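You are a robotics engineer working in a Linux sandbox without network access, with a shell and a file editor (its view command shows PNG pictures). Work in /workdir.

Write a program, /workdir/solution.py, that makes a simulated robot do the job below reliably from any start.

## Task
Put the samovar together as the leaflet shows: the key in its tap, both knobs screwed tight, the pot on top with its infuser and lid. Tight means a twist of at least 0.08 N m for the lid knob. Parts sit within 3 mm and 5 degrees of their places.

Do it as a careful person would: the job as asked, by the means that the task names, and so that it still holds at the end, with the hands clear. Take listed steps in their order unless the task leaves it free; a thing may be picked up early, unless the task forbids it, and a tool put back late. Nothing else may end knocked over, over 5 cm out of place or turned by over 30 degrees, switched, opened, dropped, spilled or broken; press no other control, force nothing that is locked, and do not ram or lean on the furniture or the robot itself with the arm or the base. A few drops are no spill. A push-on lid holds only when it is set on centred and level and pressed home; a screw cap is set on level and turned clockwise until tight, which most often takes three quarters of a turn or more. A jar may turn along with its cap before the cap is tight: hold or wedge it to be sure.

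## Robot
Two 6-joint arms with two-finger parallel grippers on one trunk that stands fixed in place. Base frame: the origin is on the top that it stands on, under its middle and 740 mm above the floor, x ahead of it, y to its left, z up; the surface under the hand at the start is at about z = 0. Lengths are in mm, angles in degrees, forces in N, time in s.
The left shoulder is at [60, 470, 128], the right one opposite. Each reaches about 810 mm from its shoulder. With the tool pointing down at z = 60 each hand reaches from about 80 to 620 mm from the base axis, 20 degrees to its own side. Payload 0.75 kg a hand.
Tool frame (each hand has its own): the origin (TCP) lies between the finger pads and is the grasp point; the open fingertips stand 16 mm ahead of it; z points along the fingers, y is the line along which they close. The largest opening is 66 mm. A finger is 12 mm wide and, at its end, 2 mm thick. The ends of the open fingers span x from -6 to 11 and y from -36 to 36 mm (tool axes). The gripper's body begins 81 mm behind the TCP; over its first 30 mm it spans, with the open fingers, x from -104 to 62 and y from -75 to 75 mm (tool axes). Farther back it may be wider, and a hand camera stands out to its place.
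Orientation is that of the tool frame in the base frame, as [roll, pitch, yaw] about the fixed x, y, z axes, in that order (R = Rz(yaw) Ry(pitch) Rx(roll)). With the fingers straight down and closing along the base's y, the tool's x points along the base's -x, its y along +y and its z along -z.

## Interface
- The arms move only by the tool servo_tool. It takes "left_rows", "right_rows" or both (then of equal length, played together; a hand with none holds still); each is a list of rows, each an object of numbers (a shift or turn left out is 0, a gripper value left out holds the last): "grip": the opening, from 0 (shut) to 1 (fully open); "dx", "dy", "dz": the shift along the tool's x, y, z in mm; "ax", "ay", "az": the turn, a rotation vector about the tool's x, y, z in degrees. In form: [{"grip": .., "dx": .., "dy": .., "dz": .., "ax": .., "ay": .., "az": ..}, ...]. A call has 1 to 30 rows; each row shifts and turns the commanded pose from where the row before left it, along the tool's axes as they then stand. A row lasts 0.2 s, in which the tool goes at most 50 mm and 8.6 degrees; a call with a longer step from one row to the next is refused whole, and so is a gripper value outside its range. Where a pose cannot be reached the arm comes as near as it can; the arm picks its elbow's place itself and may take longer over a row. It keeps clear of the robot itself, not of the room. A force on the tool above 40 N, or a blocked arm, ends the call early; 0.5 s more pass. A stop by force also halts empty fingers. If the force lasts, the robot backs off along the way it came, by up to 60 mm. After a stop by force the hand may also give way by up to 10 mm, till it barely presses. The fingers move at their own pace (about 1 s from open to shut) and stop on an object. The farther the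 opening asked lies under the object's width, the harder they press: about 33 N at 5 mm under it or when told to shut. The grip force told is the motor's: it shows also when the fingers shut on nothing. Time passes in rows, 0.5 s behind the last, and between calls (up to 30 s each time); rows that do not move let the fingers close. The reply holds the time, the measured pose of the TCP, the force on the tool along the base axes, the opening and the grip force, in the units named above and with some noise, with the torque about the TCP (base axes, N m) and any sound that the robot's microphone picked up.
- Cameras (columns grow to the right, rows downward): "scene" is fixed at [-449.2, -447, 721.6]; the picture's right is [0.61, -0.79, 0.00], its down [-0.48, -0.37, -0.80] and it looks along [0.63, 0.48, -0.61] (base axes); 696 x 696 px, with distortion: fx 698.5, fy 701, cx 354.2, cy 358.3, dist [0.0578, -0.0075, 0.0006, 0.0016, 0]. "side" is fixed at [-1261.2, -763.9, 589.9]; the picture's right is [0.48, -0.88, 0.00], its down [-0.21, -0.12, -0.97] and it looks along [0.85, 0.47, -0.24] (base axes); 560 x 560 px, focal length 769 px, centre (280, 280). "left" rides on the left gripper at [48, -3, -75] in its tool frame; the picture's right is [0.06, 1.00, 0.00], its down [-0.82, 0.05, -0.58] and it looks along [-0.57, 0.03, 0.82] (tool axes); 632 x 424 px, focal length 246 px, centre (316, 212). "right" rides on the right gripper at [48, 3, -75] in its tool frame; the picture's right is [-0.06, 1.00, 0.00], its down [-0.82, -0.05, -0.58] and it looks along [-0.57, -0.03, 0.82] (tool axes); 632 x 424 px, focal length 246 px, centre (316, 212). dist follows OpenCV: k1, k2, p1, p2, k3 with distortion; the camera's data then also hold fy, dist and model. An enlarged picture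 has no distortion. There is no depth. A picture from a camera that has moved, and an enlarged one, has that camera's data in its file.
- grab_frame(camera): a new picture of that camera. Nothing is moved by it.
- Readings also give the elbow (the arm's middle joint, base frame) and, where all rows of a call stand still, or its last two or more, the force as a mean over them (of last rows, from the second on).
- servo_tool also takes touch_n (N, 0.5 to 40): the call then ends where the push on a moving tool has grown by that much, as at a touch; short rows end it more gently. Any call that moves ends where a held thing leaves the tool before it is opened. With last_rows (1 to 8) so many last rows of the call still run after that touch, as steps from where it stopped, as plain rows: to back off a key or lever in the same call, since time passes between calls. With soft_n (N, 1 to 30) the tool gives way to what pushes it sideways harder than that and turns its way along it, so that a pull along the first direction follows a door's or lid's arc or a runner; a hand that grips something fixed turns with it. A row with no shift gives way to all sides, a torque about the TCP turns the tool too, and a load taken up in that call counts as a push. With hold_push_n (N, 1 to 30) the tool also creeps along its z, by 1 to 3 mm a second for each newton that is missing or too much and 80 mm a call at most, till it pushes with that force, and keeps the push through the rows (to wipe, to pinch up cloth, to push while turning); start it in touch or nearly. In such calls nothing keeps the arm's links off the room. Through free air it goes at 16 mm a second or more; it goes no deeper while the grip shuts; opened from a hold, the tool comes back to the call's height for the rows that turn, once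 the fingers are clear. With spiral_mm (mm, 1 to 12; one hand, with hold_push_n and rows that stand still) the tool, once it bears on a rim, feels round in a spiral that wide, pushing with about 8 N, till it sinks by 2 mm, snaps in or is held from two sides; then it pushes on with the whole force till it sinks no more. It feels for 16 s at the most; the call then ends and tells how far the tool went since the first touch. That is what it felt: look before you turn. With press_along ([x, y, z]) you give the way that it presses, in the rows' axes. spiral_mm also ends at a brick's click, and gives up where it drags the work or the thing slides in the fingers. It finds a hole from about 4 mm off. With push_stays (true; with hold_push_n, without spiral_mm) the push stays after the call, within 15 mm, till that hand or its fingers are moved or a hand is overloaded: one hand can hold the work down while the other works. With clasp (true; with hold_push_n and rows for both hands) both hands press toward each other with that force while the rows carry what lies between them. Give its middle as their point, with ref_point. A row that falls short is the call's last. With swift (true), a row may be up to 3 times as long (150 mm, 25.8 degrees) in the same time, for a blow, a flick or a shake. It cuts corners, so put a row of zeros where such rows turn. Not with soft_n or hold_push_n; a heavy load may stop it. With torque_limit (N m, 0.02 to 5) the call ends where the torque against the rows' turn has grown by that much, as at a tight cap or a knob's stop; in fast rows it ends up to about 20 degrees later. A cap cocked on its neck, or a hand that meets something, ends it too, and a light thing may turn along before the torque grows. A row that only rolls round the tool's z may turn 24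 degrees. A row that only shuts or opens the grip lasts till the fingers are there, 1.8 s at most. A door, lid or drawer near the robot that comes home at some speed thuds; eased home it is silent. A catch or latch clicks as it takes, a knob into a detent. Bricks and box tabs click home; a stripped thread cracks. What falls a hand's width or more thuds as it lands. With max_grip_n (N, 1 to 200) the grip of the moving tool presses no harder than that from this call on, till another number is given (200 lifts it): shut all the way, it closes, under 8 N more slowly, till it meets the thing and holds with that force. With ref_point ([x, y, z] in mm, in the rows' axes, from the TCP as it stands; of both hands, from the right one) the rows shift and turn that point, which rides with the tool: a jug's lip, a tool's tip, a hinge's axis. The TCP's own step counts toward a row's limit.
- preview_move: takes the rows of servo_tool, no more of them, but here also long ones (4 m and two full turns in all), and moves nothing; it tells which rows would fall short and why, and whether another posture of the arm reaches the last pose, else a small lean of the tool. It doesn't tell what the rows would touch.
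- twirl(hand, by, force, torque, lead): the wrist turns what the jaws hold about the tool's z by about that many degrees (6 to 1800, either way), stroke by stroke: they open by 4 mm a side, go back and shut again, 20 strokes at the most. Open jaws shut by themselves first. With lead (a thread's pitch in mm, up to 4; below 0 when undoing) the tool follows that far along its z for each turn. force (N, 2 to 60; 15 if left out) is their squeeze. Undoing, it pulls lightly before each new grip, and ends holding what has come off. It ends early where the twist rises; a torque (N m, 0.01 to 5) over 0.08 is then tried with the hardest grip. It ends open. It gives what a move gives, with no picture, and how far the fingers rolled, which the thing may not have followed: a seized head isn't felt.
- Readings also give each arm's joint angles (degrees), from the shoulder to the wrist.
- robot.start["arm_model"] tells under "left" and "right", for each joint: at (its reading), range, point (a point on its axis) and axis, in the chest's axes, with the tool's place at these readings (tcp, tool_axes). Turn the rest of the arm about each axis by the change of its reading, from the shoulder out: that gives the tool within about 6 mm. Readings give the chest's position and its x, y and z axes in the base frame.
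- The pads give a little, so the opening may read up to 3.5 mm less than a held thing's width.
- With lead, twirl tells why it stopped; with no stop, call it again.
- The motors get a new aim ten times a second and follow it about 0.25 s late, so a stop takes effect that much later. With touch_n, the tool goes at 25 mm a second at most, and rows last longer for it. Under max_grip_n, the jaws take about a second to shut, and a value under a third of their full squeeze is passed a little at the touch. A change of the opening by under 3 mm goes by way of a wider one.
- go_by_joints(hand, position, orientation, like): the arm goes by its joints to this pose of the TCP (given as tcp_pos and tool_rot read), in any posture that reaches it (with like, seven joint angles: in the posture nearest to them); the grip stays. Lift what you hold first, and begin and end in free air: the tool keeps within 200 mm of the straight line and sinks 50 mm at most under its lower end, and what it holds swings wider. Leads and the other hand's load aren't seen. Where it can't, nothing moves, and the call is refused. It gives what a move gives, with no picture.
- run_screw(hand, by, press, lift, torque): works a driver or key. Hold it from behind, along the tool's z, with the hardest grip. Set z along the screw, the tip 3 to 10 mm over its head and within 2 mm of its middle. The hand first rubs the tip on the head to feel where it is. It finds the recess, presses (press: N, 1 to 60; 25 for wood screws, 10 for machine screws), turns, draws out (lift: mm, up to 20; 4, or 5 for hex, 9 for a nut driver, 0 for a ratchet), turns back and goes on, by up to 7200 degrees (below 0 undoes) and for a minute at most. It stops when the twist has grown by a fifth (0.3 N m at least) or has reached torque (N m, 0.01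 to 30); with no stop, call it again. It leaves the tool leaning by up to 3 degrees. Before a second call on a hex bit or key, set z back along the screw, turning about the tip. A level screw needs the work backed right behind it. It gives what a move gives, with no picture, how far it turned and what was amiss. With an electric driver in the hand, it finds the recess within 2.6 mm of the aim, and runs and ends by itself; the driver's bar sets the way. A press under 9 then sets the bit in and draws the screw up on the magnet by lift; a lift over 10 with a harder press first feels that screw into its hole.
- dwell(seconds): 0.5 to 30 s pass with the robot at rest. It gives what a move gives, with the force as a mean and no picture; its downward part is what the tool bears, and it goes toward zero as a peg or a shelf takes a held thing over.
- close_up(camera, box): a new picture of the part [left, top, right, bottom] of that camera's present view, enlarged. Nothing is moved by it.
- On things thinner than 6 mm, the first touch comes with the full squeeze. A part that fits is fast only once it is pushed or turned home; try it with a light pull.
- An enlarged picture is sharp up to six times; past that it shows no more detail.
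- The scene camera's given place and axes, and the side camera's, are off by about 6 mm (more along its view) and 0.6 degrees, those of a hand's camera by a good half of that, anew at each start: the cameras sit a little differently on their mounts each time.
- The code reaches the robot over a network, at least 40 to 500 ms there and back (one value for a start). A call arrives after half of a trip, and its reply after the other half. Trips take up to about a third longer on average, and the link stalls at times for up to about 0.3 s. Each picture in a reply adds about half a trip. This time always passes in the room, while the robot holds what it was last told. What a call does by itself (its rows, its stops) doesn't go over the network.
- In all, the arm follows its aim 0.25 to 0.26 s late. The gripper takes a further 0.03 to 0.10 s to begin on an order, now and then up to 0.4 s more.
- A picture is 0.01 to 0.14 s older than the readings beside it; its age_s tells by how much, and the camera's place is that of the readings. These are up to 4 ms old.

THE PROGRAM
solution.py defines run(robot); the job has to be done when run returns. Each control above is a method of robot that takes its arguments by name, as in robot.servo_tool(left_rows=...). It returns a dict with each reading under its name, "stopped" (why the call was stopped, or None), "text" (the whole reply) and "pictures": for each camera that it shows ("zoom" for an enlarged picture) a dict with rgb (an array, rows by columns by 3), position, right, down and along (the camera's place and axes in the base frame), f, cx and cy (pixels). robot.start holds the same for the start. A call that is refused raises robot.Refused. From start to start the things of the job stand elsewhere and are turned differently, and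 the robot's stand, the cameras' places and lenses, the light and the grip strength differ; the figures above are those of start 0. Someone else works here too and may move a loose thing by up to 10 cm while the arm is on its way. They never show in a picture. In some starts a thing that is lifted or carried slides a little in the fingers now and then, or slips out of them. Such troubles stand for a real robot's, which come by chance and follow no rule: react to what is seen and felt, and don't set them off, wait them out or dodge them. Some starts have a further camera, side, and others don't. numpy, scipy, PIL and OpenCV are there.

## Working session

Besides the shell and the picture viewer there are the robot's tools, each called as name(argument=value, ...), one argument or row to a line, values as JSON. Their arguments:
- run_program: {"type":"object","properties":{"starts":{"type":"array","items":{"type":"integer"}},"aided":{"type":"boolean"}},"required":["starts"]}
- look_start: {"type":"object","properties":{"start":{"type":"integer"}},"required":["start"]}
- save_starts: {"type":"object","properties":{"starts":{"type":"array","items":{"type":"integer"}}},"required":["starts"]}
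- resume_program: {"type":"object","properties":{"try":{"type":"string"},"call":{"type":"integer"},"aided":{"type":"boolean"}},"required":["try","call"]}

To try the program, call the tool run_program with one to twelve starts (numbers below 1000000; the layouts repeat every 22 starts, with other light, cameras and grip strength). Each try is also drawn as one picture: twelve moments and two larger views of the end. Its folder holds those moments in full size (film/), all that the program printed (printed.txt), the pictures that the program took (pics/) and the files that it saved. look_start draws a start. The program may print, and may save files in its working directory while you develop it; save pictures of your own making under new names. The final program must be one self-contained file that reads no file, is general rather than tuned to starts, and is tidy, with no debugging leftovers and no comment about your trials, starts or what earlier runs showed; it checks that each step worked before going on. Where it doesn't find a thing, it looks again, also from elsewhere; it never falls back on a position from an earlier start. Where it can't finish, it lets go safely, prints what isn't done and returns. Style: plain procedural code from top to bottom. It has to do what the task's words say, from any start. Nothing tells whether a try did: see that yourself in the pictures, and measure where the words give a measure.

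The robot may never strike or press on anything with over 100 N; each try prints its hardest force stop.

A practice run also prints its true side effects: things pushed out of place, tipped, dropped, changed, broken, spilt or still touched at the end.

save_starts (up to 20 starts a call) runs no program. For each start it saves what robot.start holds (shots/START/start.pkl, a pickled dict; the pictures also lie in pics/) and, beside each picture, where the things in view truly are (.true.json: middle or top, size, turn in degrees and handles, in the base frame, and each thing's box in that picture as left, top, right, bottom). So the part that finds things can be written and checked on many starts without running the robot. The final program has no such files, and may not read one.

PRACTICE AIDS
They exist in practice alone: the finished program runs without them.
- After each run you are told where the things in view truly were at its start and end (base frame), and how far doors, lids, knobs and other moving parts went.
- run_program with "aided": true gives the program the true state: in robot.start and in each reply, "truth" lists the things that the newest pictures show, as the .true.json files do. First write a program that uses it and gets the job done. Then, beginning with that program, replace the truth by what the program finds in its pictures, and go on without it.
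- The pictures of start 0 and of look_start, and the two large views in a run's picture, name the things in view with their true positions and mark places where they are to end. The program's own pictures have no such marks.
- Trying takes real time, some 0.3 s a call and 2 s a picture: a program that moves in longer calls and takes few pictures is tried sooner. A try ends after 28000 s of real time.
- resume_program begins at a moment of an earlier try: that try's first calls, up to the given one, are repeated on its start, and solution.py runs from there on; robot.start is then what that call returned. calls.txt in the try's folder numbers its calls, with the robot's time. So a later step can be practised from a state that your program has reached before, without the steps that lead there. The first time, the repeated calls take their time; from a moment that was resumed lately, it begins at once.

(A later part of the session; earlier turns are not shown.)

View /workdir/runs/039_start242/film.png

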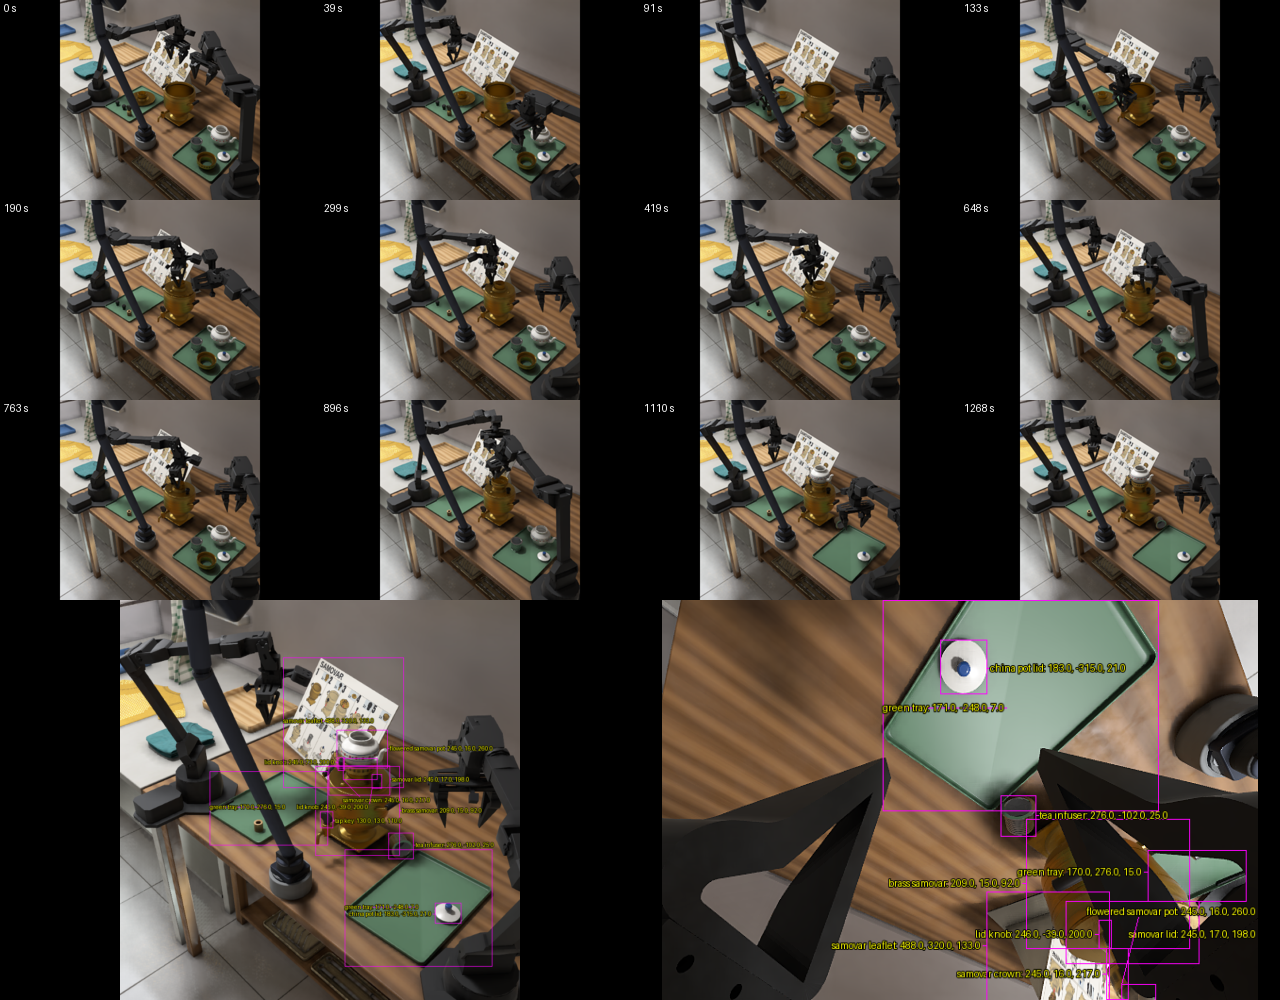

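```bash
cd /workdir; cat p/7_job.py | sed -n 1,420p
```

```text
# ---------------------------------------------------------------- finding the parts

LOOSE = dict(left=('lid', 'key', 'left knob', 'right knob'), right=('pot', 'crown', 'pot lid', 'infuser'))
# Points on the left side of the table that are looked at in turn; those on the right mirror them.
SURVEY = [(170, 255), (75, 295), (70, 200), (250, 210), (190, 350), (140, 130), (300, 320), (300, 130), (0, 300),
          (120, 20), (10, 140), (400, 170), (400, 320), (390, 20)]


def lose_moved(cell, hand, name=None):
    """Gives up the loose parts in view, but for this one, that no longer stand where they were; True if any."""
    near = [other for other in LOOSE[hand]
            if other != name and is_loose(cell, other) and share_visible(cell, hand, other) > 0.6]
    picture = photo(cell, hand) if near else None
    gone = [other for other in near
            if match_part(cell, hand, picture, other)[0] < GOOD_FIT and not look(cell, hand, other)]
    for other in gone:
        lose(cell, other)
    return bool(gone)


def seen_from_aside(cell, hand, name):
    """Checks from a second side a part that has been found anew; if it is not there, the hand goes back."""
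    back, expected = where(cell, hand), where(cell, name)
    goal = vantage(cell, hand, moved(expected, middle_of(name)[0]), 190, (35, 25, 45, 0, -10))
    if goal is not None:
        travel(cell, hand, goal)
        if look(cell, hand, name) is False:
            forget(cell, name)
            if not confirm(cell, hand, name, expected):
                travel(cell, hand, back)
    return name in cell['pose']


def spot(cell, hand, names):
    """Searches the present view for those of the parts that are not known."""
    squares = [(x, y) for x in range(-60, 521, 40) for y in range(-480, 481, 40)]
    for name in names:
        if name not in cell['pose']:
            picture = photo(cell, hand)
            note_bare(cell, hand, picture)
            poses = likely_poses(cell, hand, picture, name, squares)
            for guess in three_apart(poses, lambda T: moved(T, middle_of(name)[0])[:2], 15):
                if confirm(cell, hand, name, guess) and (name not in cell['lost'] or seen_from_aside(cell, hand, name)):
                    break


def survey(cell, hand, names):
    """Looks at place after place on the hand's side till these parts are found, first where they were lost."""
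    hints = [place for name, place in cell['lost'].items() if name in names and name not in cell['pose']]
    for x, y in hints + [(x, y * SIDE[hand]) for x, y in SURVEY]:
        if all(name in cell['pose'] for name in names) and cell[hand]['measured']:
            return
        park(cell, OTHER[hand])
        goal = vantage(cell, hand, (x, y, 0), 250, (10, 0, 20, -10, 30))
        if goal is not None:
            travel(cell, hand, goal)
            cell[hand]['measured'] = cell[hand]['measured'] or look_at_fingers(cell, hand)
            if cell['lost']:
                lose_moved(cell, hand)
            spot(cell, hand, names)


def find_part(cell, name):
    """Searches the side of the table where a part belongs or was lost and, if need be, the other one."""
    own = 'left' if name in LOOSE['left'] else 'right'
    first = own if name not in cell['lost'] or cell['lost'][name][1] * SIDE[own] > 0 else OTHER[own]
    for hand in (first, OTHER[first]):
        survey(cell, hand, LOOSE[hand] + (name,) * (hand != own))
        if name in cell['pose']:
            return
    raise RuntimeError('it was not found')


def find_body(cell, hands):
    """Finds the samovar and its tap from above."""
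    for x, y in ((250, 10), (200, 60), (300, -60), (200, -60), (300, 60)):
        for hand in hands:
            park(cell, OTHER[hand])
            goal = vantage(cell, hand, (x, y, 150), 290, (25, 35, 45))
            if goal is None:
                continue
            travel(cell, hand, goal)
            spot(cell, hand, ['body'])
            if 'body' in cell['pose']:
                if 'tap' not in cell['pose']:
                    set_thing(cell, 'tap', 'body', pose(PARTS['tap']['seat']), spread(0.4, 0.7, 0.7, 0.2, 0.2, 0.2))
                if look(cell, hand, 'tap'):
                    return
                forget(cell, 'body')
    raise RuntimeError('the samovar was not found')


def measure_body(cell, hands):
    """Finds the samovar and looks at it from several sides, which also shows the errors of the arms' readings."""
    find_body(cell, hands)
    for hand in hands:
        park(cell, OTHER[hand])
        for bearing in (-30, 30):
            goal = vantage(cell, hand, moved(where(cell, 'body'), (0, -20, 120)), 250, (30, 40, 50), bearing)
            if goal is not None:
                travel(cell, hand, goal)
                for name in ('body', 'tap'):
                    look(cell, hand, name)


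# ---------------------------------------------------------------- gripping

FEASIBLE = -8  # the least merit of a grip that is tried
TURN_COST = {0: 0, 180: 10, 360: np.inf}  # by a part's symmetry, the merit lost by seating it the other way round


def nearer_hand(cell, name):
    return min(HANDS, key=lambda hand: np.linalg.norm(where(cell, name)[:3, 3] - cell[hand]['shoulder']))


def width_at(name, grip):
    """How wide a part is between the fingers at a grip: the tool's pose in the part's frame."""
    height = moved(grip, PARTS[name]['pad'])[2]
    return min(PARTS[name]['pinches'], key=lambda pinch: abs(pinch[0][2] - height))[1]


def open_gap(name, width):
    return min(width + (9 if PARTS[name]['size'] < 20 else 14), FULL_GAP)


def grip_merit(cell, hand, name, T, grip, rise, cylinders):
    """How well a grip suits a part at T, going straight up and backing off: clear of things, easy for the joints."""
    fingers, own = finger_points(open_gap(name, width_at(name, grip))), np.array(bulk_at(name, T))
    margin, space, awkward = 25, 18, 0
    for tool in (T @ grip, pose((0, 0, rise)) @ T @ grip, T @ grip @ pose((0, 0, -55))):
        joints = joints_for(cell, hand, tool)
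        margin = min(margin, ease(joints))
        if margin < 0:
            return -np.inf
        off_table = moved(inv(tool), np.maximum(moved(tool, fingers), (-np.inf, -np.inf, 20)))
        space = min(space, room(cell, hand, joints, off_table, cylinders), room_round(moved(tool, HAND_POINTS), own))
        awkward = max(awkward, abs(joints[3]) / 12 + abs(joints[5]) / 60)
    return margin / 2.5 + space - 10 * max(4 - space, 0) - awkward


def grips_round(name, point, tilt):
    """The grips with one tilt all round a part's axis; a rim can be pinched on either side of the hand."""
    azimuths = (90, 270) if name == 'key' and point == PARTS[name]['grip'] else range(0, 360, 15)
    return [[pose(turn=(0, 0, a)) @ pointing(p, 0, tilt) @ pose(np.negative(PARTS[name]['pad'])) for a in azimuths]
            for p in {point, (point[0], -point[1], point[2])}]


def times_failed(cell, tool, per_degree=1):
    """How often a grip has failed near this tool pose, a degree of turn counting as so many mm."""
    return sum(np.linalg.norm(between(tool, other) * np.repeat((1, per_degree), 3)) < 9 for other in cell['failed'])


def turns_on_seat(cell, name):
    """The headings that a part may have on its seat; of those that can be told apart, the nearest comes first."""
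    symmetry, off = PARTS[name]['symmetry'], inv(where(cell, name)) @ seat_of(cell, name)
    turns = [pose(turn=(0, 0, angle)) for angle in range(0, 360, symmetry or 10)]
    return sorted(turns, key=lambda turn: abs(heading(off @ turn))) if symmetry else turns


def plan_grip(cell, hand, name):
    """The grip that suits both the part's place and its seat best, if any; near the shoulder it leans inward."""
    part, here, seat = PARTS[name], where(cell, name), seat_of(cell, name) @ turns_on_seat(cell, name)[0]
    cylinders = obstacles(cell, hand, [name])
    wished = np.interp(np.hypot(*(here[:2, 3] - cell[hand]['shoulder'][:2])), (123, 150), (-40, 0))
    best, best_merit = None, -30
    for tilt in part['tilts']:
        for grips in grips_round(name, part['grip'], tilt):
            picks, places = [[grip_merit(cell, hand, name, T, grip, rise, cylinders) for grip in grips]
                             for T, rise in ((here, 45), (seat, part['entry'] + 25))]
            for grip, pick, place in zip(grips, picks, places):
                place = max(place, max(places) - TURN_COST[part['symmetry']])
                merit = min(pick, place) + 0.3 * (pick + place) - 15 * times_failed(cell, here @ grip)
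                merit -= max(tilt - wished, 2 * (wished - tilt)) / (3 if wished else 6)
                if merit > best_merit and place > 0:
                    best, best_merit = grip, merit
    return best


def plan_pinch(cell, hand, name):
    """A grip on an awkwardly lying part from which the hand can seat it or stand it up, or else at least move it."""
    here, cylinders = where(cell, name), obstacles(cell, hand, [name])
    floor, options = moved(here, corners_of(name))[:, 2].min(), []
    for point, width, tilts in PARTS[name]['pinches']:
        for tilt in {*tilts, *np.negative(tilts)}:
            for grip in sum(grips_round(name, point, tilt), []):
                tool = here @ grip
                if tool[2, 2] < -0.5 and abs(tool[2, 1]) < (0.2 if width > 10 else 0.4):
                    back = max(floor + 1.5 - moved(tool, finger_points(width))[:, 2].min(), 0) / -tool[2, 2]
                    grip = grip @ pose((0, 0, -back))
                    merit = grip_merit(cell, hand, name, here, grip, 45, cylinders)
                    if merit > FEASIBLE and back < 6:
                        cost = max(abs(tilt), 40) + back + 15 * times_failed(cell, here @ grip) - merit
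                        options.append((times_failed(cell, here @ grip, 0) // 2, cost, grip))
    options.sort(key=lambda option: option[:2])
    grips = [grip for failures, _, grip in options if failures == options[0][0]]
    for grip in grips[:12]:
        if plan_turn(cell, hand, name, grip) is not None or plan_rest(cell, hand, name, grip, [0]) is not None:
            return grip
    return grips[0] if grips else None


def plan_turn(cell, hand, name, grip):
    """Of the headings that a part may have on its seat, the one that suits the hand best, if any does."""
    part, cylinders = PARTS[name], obstacles(cell, hand, [name])
    seat = pose((0, 0, release_height(name, grip))) @ seat_of(cell, name)
    if width_at(name, grip) != part['pinches'][0][1] or lean(grip) < 117:
        return None
    turns = turns_on_seat(cell, name)
    merits = [grip_merit(cell, hand, name, seat @ turn, grip, part['entry'] + 25, cylinders) for turn in turns]
    if merits[0] > max(max(merits) - TURN_COST[part['symmetry']], 0):
        return turns[0]
    return turns[np.argmax(merits)] if max(merits) > FEASIBLE else None


def holds(cell, hand):
    return abs(cell[hand]['gap'] - cell['width'] + 1) < min(3.5, cell['width'] / 2)


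def must_see(cell, hand, name):
    """Measures a part again; a loose one that is not seen as expected may lie otherwise, or have gone."""
    if look(cell, hand, name) is False:
        if is_loose(cell, name):
            expected = where(cell, name)
            lose(cell, name)
            confirm(cell, hand, name, expected)
        raise RuntimeError('it is no longer where it was')


def take_hold(cell, hand, name, grip):
    """Closes in on a part, looking at it on the way, and shuts the fingers on it."""
    tool = pose()
    cell.update(width=width_at(name, grip), share=0.8, mishaps=0)
    park(cell, OTHER[hand])
    cell['failed'].append(where(cell, name) @ grip)
    travel(cell, hand, where(cell, name) @ grip @ pose((0, 0, -55)))
    set_gap(cell, hand, open_gap(name, cell['width']))
    must_see(cell, hand, name)
    if is_loose(cell, name) and lose_moved(cell, hand, name):
        raise RuntimeError('things beside it have been moved')
    settle(cell, hand, where(cell, name) @ grip @ pose((0, 0, -45)), tool, 2, 10)
    cell['task'] = hand, name
    glide(cell, hand, where(cell, name) @ grip @ pose((0, 0, -22)))
    must_see(cell, hand, name)
    settle(cell, hand, where(cell, name) @ grip @ pose((0, 0, -18)), tool, 1.2, 6)
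    glide(cell, hand, where(cell, name) @ grip @ pose((0, 0, -3)), 5)
    settle(cell, hand, where(cell, name) @ grip, tool, 0.7, 0.9)
    if np.linalg.norm(between(where(cell, hand), where(cell, name) @ grip)[:3]) > 5:
        raise RuntimeError('the fingers did not get to it')
    set_gap(cell, hand, 0)
    if not holds(cell, hand):
        raise RuntimeError('the grip missed')
    cell['failed'].pop()


def make_room(cell, name):
    """Moves the nearest of the smaller loose parts away from one that is hemmed in; False if none is near."""
    middle, radius = middle_of(name)
    near = [(np.linalg.norm(where(cell, other)[:3, 3] - moved(where(cell, name), middle)), other)
            for other in LOOSE['left'] + LOOSE['right']
            if is_loose(cell, other) and PARTS[other]['size'] < PARTS[name]['size']]
    if not near or min(near)[0] > radius + 50:
        return False
    other = min(near)[1]
    cell['tried'].append((100, where(cell, other)[:3, 3]))
    pick_up(cell, other)
    set_down(cell, cell['parent'][other], other)
    return True


def choose_grip(cell, name):
    """The hand and the grip for a part: the nearer hand if it can get at it, and if need be a grip just to move it."""
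    plans = [plan_grip] * (lean(where(cell, name)) <= FALLEN) + [plan_pinch] * is_loose(cell, name)
    for plan, hand in product(plans, (nearer_hand(cell, name), OTHER[nearer_hand(cell, name)])):
        park(cell, OTHER[hand])
        grip = plan(cell, hand, name)
        if grip is not None:
            return hand, grip
    if is_loose(cell, name) and not make_room(cell, name):
        lose(cell, name)
    raise RuntimeError('no grip is in reach')


def pick_up(cell, name):
    """Finds a part, grips it, lifts it, away from the shoulder if near it, and measures it in the fingers."""
    find_part(cell, name)
    hand, grip = choose_grip(cell, name)
    take_hold(cell, hand, name, grip)
    here = where(cell, name)
    if in_holder(cell, name):
        set_thing(cell, 'holder', None, here, spread(1, 1, 0.3, 0, 0, 0))
    elif is_loose(cell, name) and lean(here) < 5:
        cell['emptied'].append((PARTS[name]['size'], here[:3, 3]))
    hand_over(cell, name, hand, held_doubt(name, 1))
    outward = (where(cell, hand)[:3, 3] - cell[hand]['shoulder']) * (1, 1, 0)
    lift = unit(outward) * max(135 - np.linalg.norm(outward), 0) + (0, 0, 45)
    glide(cell, hand, pose(lift) @ where(cell, hand), 6)
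    loosen(cell, hand, spread(0.02, 0.2, 0.2, 0.1, 0.2, 0.1))
    must_hold(cell, hand, name)


def must_hold(cell, hand, name):
    if not holds(cell, hand) or not measure_load(cell, hand, name):
        raise RuntimeError('it is not seen in the hand')


# ---------------------------------------------------------------- setting down

def seat_of(cell, name):
    """A part's place on its support: upright, with the samovar's heading, and as near its axis as may be."""
    part, body = PARTS[name], where(cell, 'body')
    place = moved(where(cell, part['support']), part['seat'])
    inward = (body[:3, 3] - place) * (1, 1, 0)
    return pose(place + unit(inward) * min(np.linalg.norm(inward), part.get('play', 0) / 2), (0, 0, heading(body)))


def release_height(name, grip):
    """How far over its seat a part is let go: where the thread begins, or where the fingertips meet the pot."""
    if name == 'infuser':
        tips = moved(grip, [(x, 0, 16) for x in (-1.4, 8.2)])
        return max(PARTS[name]['entry'] - tips[:, 2].min(), 0)
    return THREAD * ('knob' in name)


def lower(cell, hand, point, seat):
    """Lowers a frame of the load along a seat's axis till the load rests; returns its height over the seat."""
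    heights, pushes = [], []
    for _ in range(70):
        miss = between(where(cell, hand) @ point, seat)
        heights.append(-miss[2])
        pushes.append(push_felt(cell, hand))
        stalled = sum(height - heights[-1] < 1.2 for height in heights[:-1])
        push = pushes[-1] - max(np.median(pushes), 2)
        if heights[-1] < -1.5 or stalled > (2 if heights[-1] < 1.5 else 4 if push > 0 else 8) or (stalled and push > 5):
            break
        miss *= 0.6
        miss[2] = -2
        steer(cell, hand, miss, point)
    return heights[-1]


def measure_over_seat(cell, hand, name):
    """Measures a held part and what bears it from both hands; returns how far that shifted the one on the other."""
    support = PARTS[name]['support']
    before, seen = relative(cell, support, name)[0], []
    must_hold(cell, hand, name)
    for eye, enough in ((OTHER[hand], 0.4), (hand, 0.3)):
        if 'support' in PARTS[support] and 'knob' not in name:
            seen.append(look(cell, eye, PARTS[support]['support'], 0.4))
        seen.append(look(cell, eye, support, enough))
    if False in seen and True not in seen:
        forget(cell, 'body')
        raise RuntimeError('the samovar is no longer where it was')
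    look(cell, OTHER[hand], name, 0.45)
    return np.hypot(*between(before, relative(cell, support, name)[0])[:2])


def is_on_stud(cell, hand, name):
    """Whether a knob that has come to rest in the hand is seen on its stud, not beside it."""
    loosen(cell, hand, PLAY / 8)
    measure_over_seat(cell, hand, name)
    return np.hypot(*between(seat_of(cell, name), where(cell, name))[:2]) < 3 and lean(where(cell, name)) < 8


def bring_home(cell, hand, name, turn):
    """Carries the held part over its seat and lowers it till it rests there."""
    entry = PARTS[name]['entry']

    def seat(up):
        return pose((0, 0, up)) @ seat_of(cell, name) @ turn

    travel(cell, hand, seat(entry + 25) @ inv(cell['pose'][name]))
    for _ in range(3):
        measure_over_seat(cell, hand, name)
        settle(cell, hand, seat(entry + 18), cell['pose'][name], 2, 8)
        glide(cell, hand, seat(entry + 7) @ inv(cell['pose'][name]), 4)
        for _ in range(3):
            surprise = measure_over_seat(cell, hand, name)
            settle(cell, hand, seat(entry + 5), cell['pose'][name], 0.6, 2.5)
            if surprise < 1.5:
                break
        height = lower(cell, hand, cell['pose'][name], seat(release_height(name, inv(cell['pose'][name]))))
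        loosen(cell, 'body', spread(0.5, 0.5, 0, 0, 0, 0.2))
        if height < (5 if entry > 15 else 2.5) and ('knob' not in name or is_on_stud(cell, hand, name)):
            return
        glide(cell, hand, seat(entry + 20) @ inv(cell['pose'][name]), 4)
        loosen(cell, hand, PLAY / 4)
    raise RuntimeError('it did not go into its place')


def let_go(cell, hand, name):
    set_gap(cell, hand, open_gap(name, cell['width']))
    glide(cell, hand, where(cell, hand) @ pose((0, 0, -55)), 6)
    cell['task'] = None


def free_spots(cell, hand, name):
    """Where a part may be put down: where parts as large have stood, and on the widest bare places by the hand."""
    cylinders, covered, wide = obstacles(cell, hand, [name]), FLOOR[~cell['bare']], []
    for x, y, _ in FLOOR[cell['bare']]:
        if 70 < x < 330 and 0 < y * SIDE[hand] < 200:
            clear = min(room_round(np.array([(x, y, 70), (x, y, 155)]), cylinders),
                        np.linalg.norm(covered - (x, y, 0), axis=1).min(initial=1e3))
            if clear > middle_of(name)[1] + 12:
                wide.append((-clear, x, y))
    spots = [spot for size, spot in cell['emptied'] if size >= PARTS[name]['size']]
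    return spots + three_apart([np.array((x, y, 0)) for _, x, y in sorted(wide)], np.asarray, 90)


def ways_down(cell, name, grip, tilt, spots):
    """Poses for a part with this tilt between the fingers: on these spots, or in its holder."""
    part, corners = PARTS[name], corners_of(name)
    turns = [pose(turn=(0, 0, a)) @ pose(turn=tilt * unit(grip[:3, 1] * (1, 1, 0))) for a in range(0, 360, 15)]
    if name == 'key' and tilt == 0 and 'holder' in cell['pose']:
        return [pose(where(cell, 'holder')[:3, 3]) @ turn for turn in turns]
    if abs(tilt) > part['rights'] and min(abs(abs(tilt) - rest) for rest in part['lies']) > 12:
        return []
    return [resting(name, turn, spot, corners) for spot in spots for turn in turns if (turn @ grip)[2, 2] < -0.4]


def plan_rest(cell, hand, name, grip, tilts):
```

View /workdir/runs/039_start247/film.png

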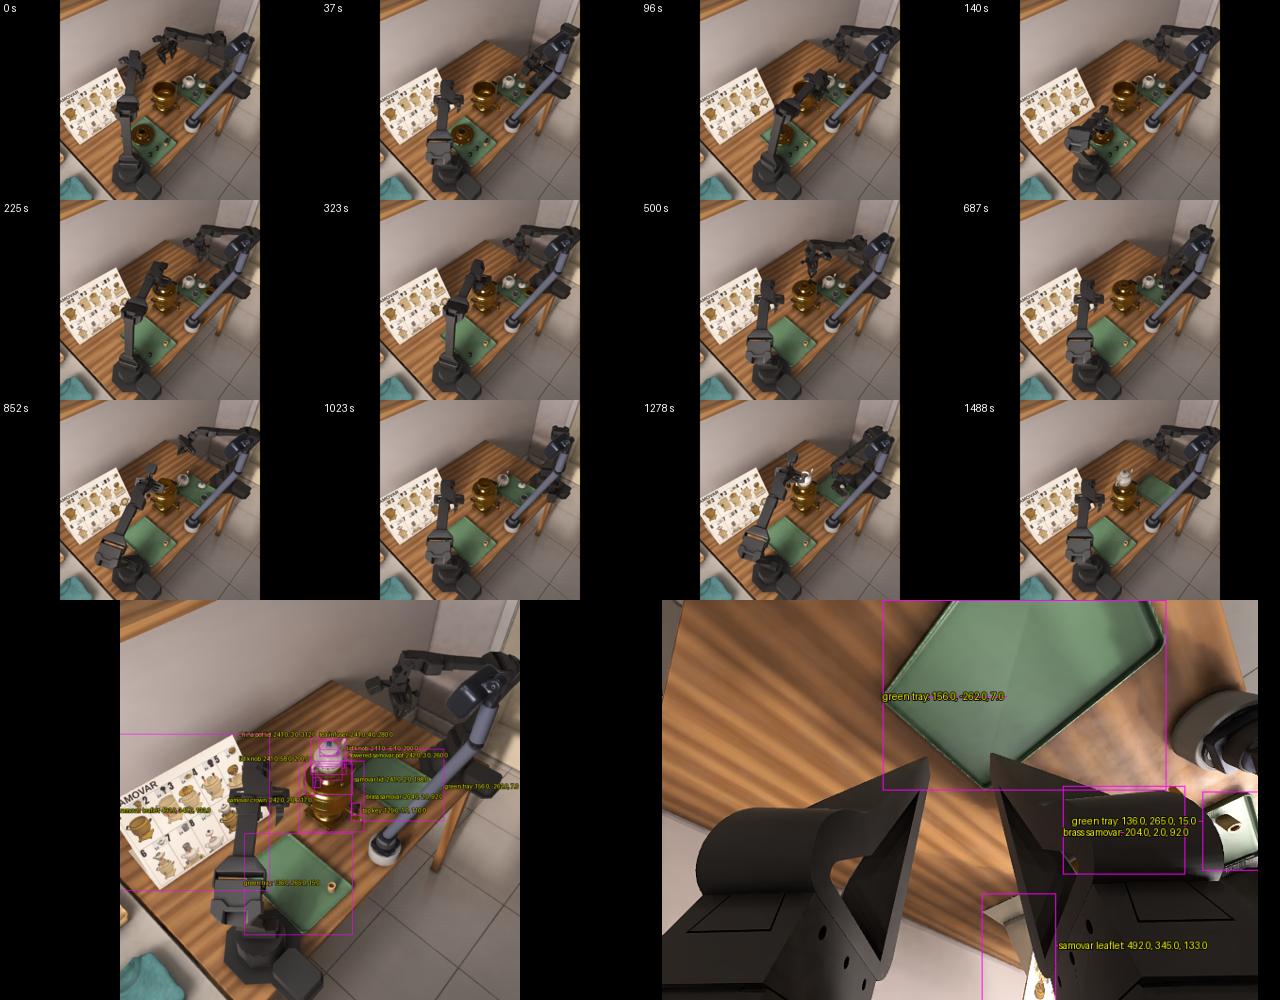

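```bash
cd /workdir; sed -n 420,800p p/7_job.py
```

```text
def plan_rest(cell, hand, name, grip, tilts):
    """A free pose on the table for a part, with the first of the tilts that lets it stand or be gripped better."""
    part, corners, spots = PARTS[name], corners_of(name)[::5], free_spots(cell, hand, name)
    best, best_merit = None, -np.inf
    for tilt in tilts:
        cylinders = obstacles(cell, hand, [name] + ['holder'] * (name == 'key' and tilt == 0))
        stands = abs(tilt) <= max(part['rights'], FALLEN)
        for T in ways_down(cell, name, grip, tilt, spots):
            merit = grip_merit(cell, hand, name, T, grip, 45, cylinders)
            if merit > FEASIBLE and room_round(moved(T, corners) + (0, 0, 20), cylinders) > 10:
                middle = moved(T, middle_of(name)[0])[:2]
                merit -= 10 * all(np.hypot(*(middle - spot[:2])) > 15 for _, spot in cell['emptied'])
                merit -= sum(cost for cost, spot in cell['tried'] if np.hypot(*(middle - spot[:2])) < 15)
                for turn, slant in () if stands else ((0, 40), (180, -30)):
                    tool = pointing(moved(T, part['grip']), np.degrees(np.arctan2(*-T[1::-1, 2])) + turn, slant)
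                    merit += max(grip_merit(cell, hand, name, T, inv(T) @ tool, 45, cylinders), -30)
                if merit > best_merit:
                    best, best_merit = T, merit
        if best is not None and (stands or best_merit > -5):
            break
    return best


def measure_holder(cell, hand):
    """Looks past the key in the hand at its holder, which may have slid with the tray; returns its place."""
    loosen(cell, 'holder', spread(4, 4, 0, 0, 0, 0))
    goal = vantage(cell, hand, where(cell, 'holder')[:3, 3] + (45, 0, 0), 170, (25, 15, 35, 5))
    if goal is not None:
        travel(cell, hand, goal)
        look(cell, hand, 'holder')
    return where(cell, 'holder')[:3, 3]


def set_down(cell, hand, name):
    """Puts the held part on the table, to be found and gripped anew."""
    park(cell, OTHER[hand])
    rest = plan_rest(cell, hand, name, inv(cell['pose'][name]), sorted(range(-175, 181, 5), key=abs))
    if rest is None:
        raise RuntimeError('there is no place to put it down')
    if name == 'key' and lean(rest) < FALLEN and 'holder' in cell['pose']:
        rest[:3, 3] = measure_holder(cell, hand)
    level = inv(rest) @ pose(rest[:3, 3])
    travel(cell, hand, pose((0, 0, 40)) @ rest @ inv(cell['pose'][name]))
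    measure_load(cell, hand, name)
    settle(cell, hand, pose(rest[:3, 3] + (0, 0, 28)), cell['pose'][name] @ level, 0.8, 5)
    blocked = lower(cell, hand, cell['pose'][name] @ level, pose(rest[:3, 3] - (0, 0, 4))) > 18
    cell['tried'].append((30 if blocked else 10, moved(rest, middle_of(name)[0])))
    if blocked:
        glide(cell, hand, pose((0, 0, 25)) @ where(cell, hand), 4)
        raise RuntimeError('something is in the way under it')
    lose(cell, name)
    let_go(cell, hand, name)


def watch(cell, hand, name, seat):
    """Brings the other hand to where its camera sees the part go onto its seat."""
    other = OTHER[hand]
    points = moved(seat @ inv(cell['pose'][name]), np.r_[HAND_POINTS[::3], [(0, 0, 0)]])
    keep_off = [(x, y, 45, z - 40, z + 110) for x, y, z in points] + bulk_at(name, pose((0, 0, 30)) @ seat)
    goal = vantage(cell, other, moved(seat, (0, 0, 15 + PARTS[name]['entry'])), 170 + PARTS[name]['size'],
                   (65, 55, 75, 45, 35), 0, keep_off)
    if goal is not None:
        travel(cell, other, goal)


def is_seated(cell, hand, name, rise):
    """Measures where a part has come to rest on its support, and tells whether that is this far over its seat."""
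    part = PARTS[name]
    place = inv(where(cell, part['support'])) @ pose((0, 0, rise)) @ seat_of(cell, name)
    place = pose(place[:3, 3], (0, 0, heading(place) if part['symmetry'] else 0))
    set_thing(cell, name, part['support'], place, spread(2, 2, 2, 2, 2, 3 if part['symmetry'] else 0.01))
    loosen(cell, hand, PLAY / 4)
    for eye in (hand, OTHER[hand]):
        look(cell, eye, part['support'], 0.4)
    if not any([look(cell, eye, name) for eye in (hand, OTHER[hand])]):
        loosen(cell, name, spread(3, 3, 6, 8, 8, 8 if part['symmetry'] else 0))
        if not any([look(cell, eye, name) for eye in (hand, OTHER[hand])]):
            return None
    off = between(place, cell['pose'][name])
    return bool(np.linalg.norm(off[:3]) < 3 and np.linalg.norm(off[3:]) < 4.5)


def look_again(cell, name, rise):
    """Checks from another side a part that was left on its support; one that is not seen there is lost."""
    hand = nearer_hand(cell, name)
    goal = vantage(cell, hand, moved(seat_of(cell, name), (0, 0, 20)), 190, (45, 35, 55, 25))
    if goal is not None:
        travel(cell, hand, goal)
    seated = is_seated(cell, hand, name, rise)
    if seated is None:
        lose(cell, name)
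    return seated


def get_in_hand(cell, name):
    """Grips a part, setting it down and gripping anew till the grip suits its seat. Returns the hand and the turn."""
    for _ in range(5):
        if cell['parent'].get(name) not in HANDS:
            pick_up(cell, name)
        hand = cell['parent'][name]
        turn = plan_turn(cell, hand, name, inv(cell['pose'][name]))
        if turn is not None:
            return hand, turn
        set_down(cell, hand, name)
    raise RuntimeError('no grip suits its place')


def fit_part(cell, name):
    """Takes a part from where it is to its seat."""
    rise = THREAD * ('knob' in name)
    if cell['parent'].get(name) == PARTS[name]['support'] and look_again(cell, name, rise):
        return
    hand, turn = get_in_hand(cell, name)
    watch(cell, hand, name, seat_of(cell, name) @ turn)
    bring_home(cell, hand, name, turn)
    hand_over(cell, name, PARTS[name]['support'], np.zeros((6, 6)))
    let_go(cell, hand, name)
    if not is_seated(cell, hand, name, rise):
        raise RuntimeError('it is not seen to sit right')


# ---------------------------------------------------------------- keeping the parts in line

SHIFT = spread(1.2, 1.2, 0.05, 0.05, 0.05, 2)  # of a part that slides on its seat


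def measure_all(cell, hand, carrier):
    """Measures a part and all that it carries; returns those that are seen."""
    return [name for name in parts_known(cell) if rides_on(cell, name, carrier) and look(cell, hand, name, 0.35)]


def face_samovar(cell, hand):
    """Goes to where the camera sees the whole samovar and measures its parts; returns those that are seen."""
    goal = vantage(cell, hand, moved(where(cell, 'body'), (0, -10, 160)), 290, (35, 45, 25))
    if goal is not None:
        travel(cell, hand, goal)
    loosen(cell, hand, PLAY)
    return measure_all(cell, hand, 'body')


def look_over(cell, name, hands):
    """Measures how the parts, level on their seats, have shifted and turned; True if this part is seen."""
    loosen(cell, 'body', spread(2, 2, 0, 0, 0, 2))
    for other, part in PARTS.items():
        if 'play' in part and rides_on(cell, other, 'body'):
            set_thing(cell, other, part['support'], pose(part['seat'], (0, 0, heading(cell['pose'][other]))),
                      spread(part['play'], part['play'], 0.3, 0.1, 0.1, 5 if part['symmetry'] else 0.01))
    return any([name in face_samovar(cell, hand) for hand in hands])


def out_of_line(cell, name):
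    """The twist that would bring a seated part to the samovar's axis and heading."""
    T, body = where(cell, name), where(cell, 'body')
    turn = heading(inv(T) @ body) if PARTS[name]['symmetry'] else 0
    return np.r_[between(T, pose((*body[:2, 3], T[2, 3])))[:2], 0, 0, 0, turn]


def nudge(cell, name):
    """Grips a seated part and slides it into line while the other hand watches."""
    hand, grip = choose_grip(cell, name)
    take_hold(cell, hand, name, grip)
    loosen(cell, name, SHIFT)
    face_samovar(cell, OTHER[hand])
    for _ in range(6):
        miss = out_of_line(cell, name)
        if np.hypot(*miss[:2]) < 0.6 and abs(miss[5]) < 0.8:
            break
        point, goal = inv(where(cell, hand)) @ where(cell, name), twisted(where(cell, name), 0.8 * miss)
        for _ in range(2):
            steer(cell, hand, 0.8 * between(where(cell, hand) @ point, goal), point)
        slid = between(where(cell, name), where(cell, hand) @ point) * (1, 1, 0, 0, 0, 1)
        cell['pose'][name] = twisted(cell['pose'][name], slid)
        loosen(cell, name, SHIFT)
        if not measure_all(cell, OTHER[hand], name):
            break
    let_go(cell, hand, name)
    is_seated(cell, hand, name, 0)


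def square(cell, name):
    """Brings a part that the work has shifted or turned back in line, asking less with each try."""
    for slack in (1, 1.3, 1.6, 1.9):
        level = cell['parent'].get(name) == PARTS[name]['support'] and lean(where(cell, name)) < 3.5
        if not level or not look_over(cell, name, HANDS):
            fit_part(cell, name)
            continue
        miss = out_of_line(cell, name) / slack
        if np.hypot(*miss[:2]) < PARTS[name]['within'] and abs(miss[5]) < 2.2:
            return
        nudge(cell, name)
    raise RuntimeError('it does not stay in line with the samovar')


# ---------------------------------------------------------------- screwing the knobs on

TIGHT = 0.145  # N m beyond the friction of a free turn; the task asks for 0.08
ROLL = np.eye(6)[5]


def twist_felt(cell, hand):
    return -np.dot(cell['reply'][hand + '_wrist_torque'], read_tool(cell['reply'], hand)[:3, 2])


def roll_on(cell, hand, pace, free):
    """Rolls the wrist clockwise to its limit, degree by degree where the twist rises; True once the knob is tight."""
    arm, careful, felt = cell[hand], 0, [0, 0]
    posture = arm_joints(arm, arm['command']) * (1 - ROLL)
    while arm['joints'][5] < HIGHEST[5] - 8 or (careful and arm['joints'][5] < HIGHEST[5]):
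        roll = arm_joints(arm, arm['command'])[5]
        if careful:
            drive(cell, hand, [posture + (roll + 1) * ROLL] * 2)
            careful -= 1
            felt.append(twist_felt(cell, hand))
            if np.mean(felt[-3:]) > np.median(free) + TIGHT:
                return True
        else:
            angles = np.minimum(np.arange(roll + pace, HIGHEST[5] - 3 + pace, pace)[:29], HIGHEST[5] - 3)
            rows = [posture + angle * ROLL for angle in (*angles, angles[-1])]
            if drive(cell, hand, rows, torque_limit=0.07) or twist_felt(cell, hand) > np.median(free) + 0.08:
                careful = 25
            else:
                free.append(twist_felt(cell, hand))
    return False


def bear_down(cell, hand, depth):
    """Commands the tool to this depth under where it is, which makes the soft arm press."""
    arm = cell[hand]
    lowered = pose((0, 0, read_tool(cell['reply'], hand)[2, 3] - depth - arm['command'][2, 3])) @ arm['command']
    drive(cell, hand, [np.r_[arm_joints(arm, lowered)[:5], arm['joints'][5]]] * 3)


def turn_stroke(cell, hand, pace, free):
    """One stroke of the wrist, pressing down so that the lid stays put; True once the knob is tight."""
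    bear_down(cell, hand, 9)
    tight = roll_on(cell, hand, pace, free)
    bear_down(cell, hand, -2)
    return tight


def over_knob(cell, hand, name):
    """The upright tool pose on a knob with the wrist wound back as far as it goes."""
    grip = pointing(KNOB['grip'], 0, 0) @ pose((0, 0, -11))
    tools = [pose(where(cell, name)[:3, 3], (0, 0, turn)) @ grip for turn in range(0, 360, 5)]
    return min(tools, key=lambda tool: (joints_for(cell, hand, tool)[5] - LOWEST[5] - 4) % 360)


def grip_again(cell, hand, name):
    """Opens, winds the wrist back, measures the knob and shuts on it again."""
    arm = cell[hand]
    set_gap(cell, hand, open_gap(name, cell['width']))
    joints = arm_joints(arm, arm['command'])
    wound = np.r_[joints[:5], joints_for(cell, hand, over_knob(cell, hand, name))[5]]
    drive(cell, hand, [*np.linspace(joints, wound, int(abs(wound - joints)[5] / 8) + 3), wound, wound])
    loosen(cell, hand, PLAY)
    loosen(cell, 'lid', SHIFT / 6)
    loosen(cell, name, spread(0, 0, 0.7, 0, 0, 0))
    must_see(cell, hand, name)
    look(cell, hand, 'lid', 0.2)
    settle(cell, hand, over_knob(cell, hand, name), pose(), 1, 1.2)
    set_gap(cell, hand, 0)
    if not holds(cell, hand):
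        raise RuntimeError('the grip missed')


def screw_tight(cell, name):
    """Screws a knob that stands on its stud down, stroke by stroke, more slowly as it nears the lid."""
    if cell['parent'].get(name) != 'lid':
        fit_part(cell, name)
    hand, free = nearer_hand(cell, name), [0.04]
    set_thing(cell, name, 'lid', pose((0, 0, THREAD / 2)) @ pose(PARTS[name]['seat']), spread(0.3, 0.3, 2, 1, 1, 0.01))
    take_hold(cell, hand, name, inv(where(cell, name)) @ over_knob(cell, hand, name))
    for pace in (8, 8, 8, 5, 3, 3, 3, 3):
        if turn_stroke(cell, hand, pace, free):
            let_go(cell, hand, name)
            look_over(cell, 'lid', [hand])
            if not is_seated(cell, hand, name, 0):
                raise RuntimeError('it is not seen to sit right')
            return
        grip_again(cell, hand, name)
    raise RuntimeError('it does not get tight')


# ---------------------------------------------------------------- the job

STEPS = [(fit_part, 'key'), (fit_part, 'lid'), (fit_part, 'left knob'), (screw_tight, 'left knob'),
         (fit_part, 'right knob'), (screw_tight, 'right knob'), (square, 'lid'), (fit_part, 'crown'),
         (square, 'crown'), (fit_part, 'pot'), (fit_part, 'infuser'), (square, 'pot'), (fit_part, 'pot lid'),
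         (square, 'pot lid')]


def recover(cell, wanted):
    """After a mishap: goes on once if the wanted part is still seen in the hand, else puts it down or lets go."""
    if cell['task'] is None:
        return
    hand, name = cell['task']
    loosen(cell, hand, PLAY)
    if cell['parent'].get(name) == hand:
        set_gap(cell, hand, 0)
        if holds(cell, hand):
            cell['mishaps'] += 1
            if not measure_load(cell, hand, name) or cell['mishaps'] > 1 or name != wanted:
                set_down(cell, hand, name)
            return
        support = PARTS[name]['support']
        ready = 'body' in cell['pose'] and rides_on(cell, support, 'body')
        if ready and np.hypot(*between(seat_of(cell, name), where(cell, name))[:2]) < 30:
            hand_over(cell, name, support, np.zeros((6, 6)))
        else:
            lose(cell, name)
    let_go(cell, hand, name)


def prepare(cell):
    """Finds whatever is not known: the parts on both sides, and the samovar."""
    for hand in HANDS:
        if not cell[hand]['measured']:
            park(cell, hand)
            survey(cell, hand, LOOSE[hand])
    if 'body' not in cell['pose']:
        measure_body(cell, [hand for hand in HANDS if not len(held_points(cell, hand))])


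def attempt(cell, step, name, tries):
    """Does a step, recovering from its mishaps; True if it is done."""
    for _ in range(tries):
        try:
            recover(cell, name)
            step(cell, name)
            return True
        except Exception as trouble:
            print(f'{name}: {trouble}')
    return False


def run(robot):
    cell, to_do = new_cell(robot), list(STEPS)

    def next_step(cell, name):
        prepare(cell)
        to_do[0][0](cell, name)

    while to_do and attempt(cell, next_step, to_do[0][1], 8):
        del to_do[0]
    for hand in HANDS:
        attempt(cell, park, hand, 3)
    if to_do:
        print('Not done:', ', '.join(dict.fromkeys(name for _, name in to_do)))
    else:
        print('The samovar is put together.')
```

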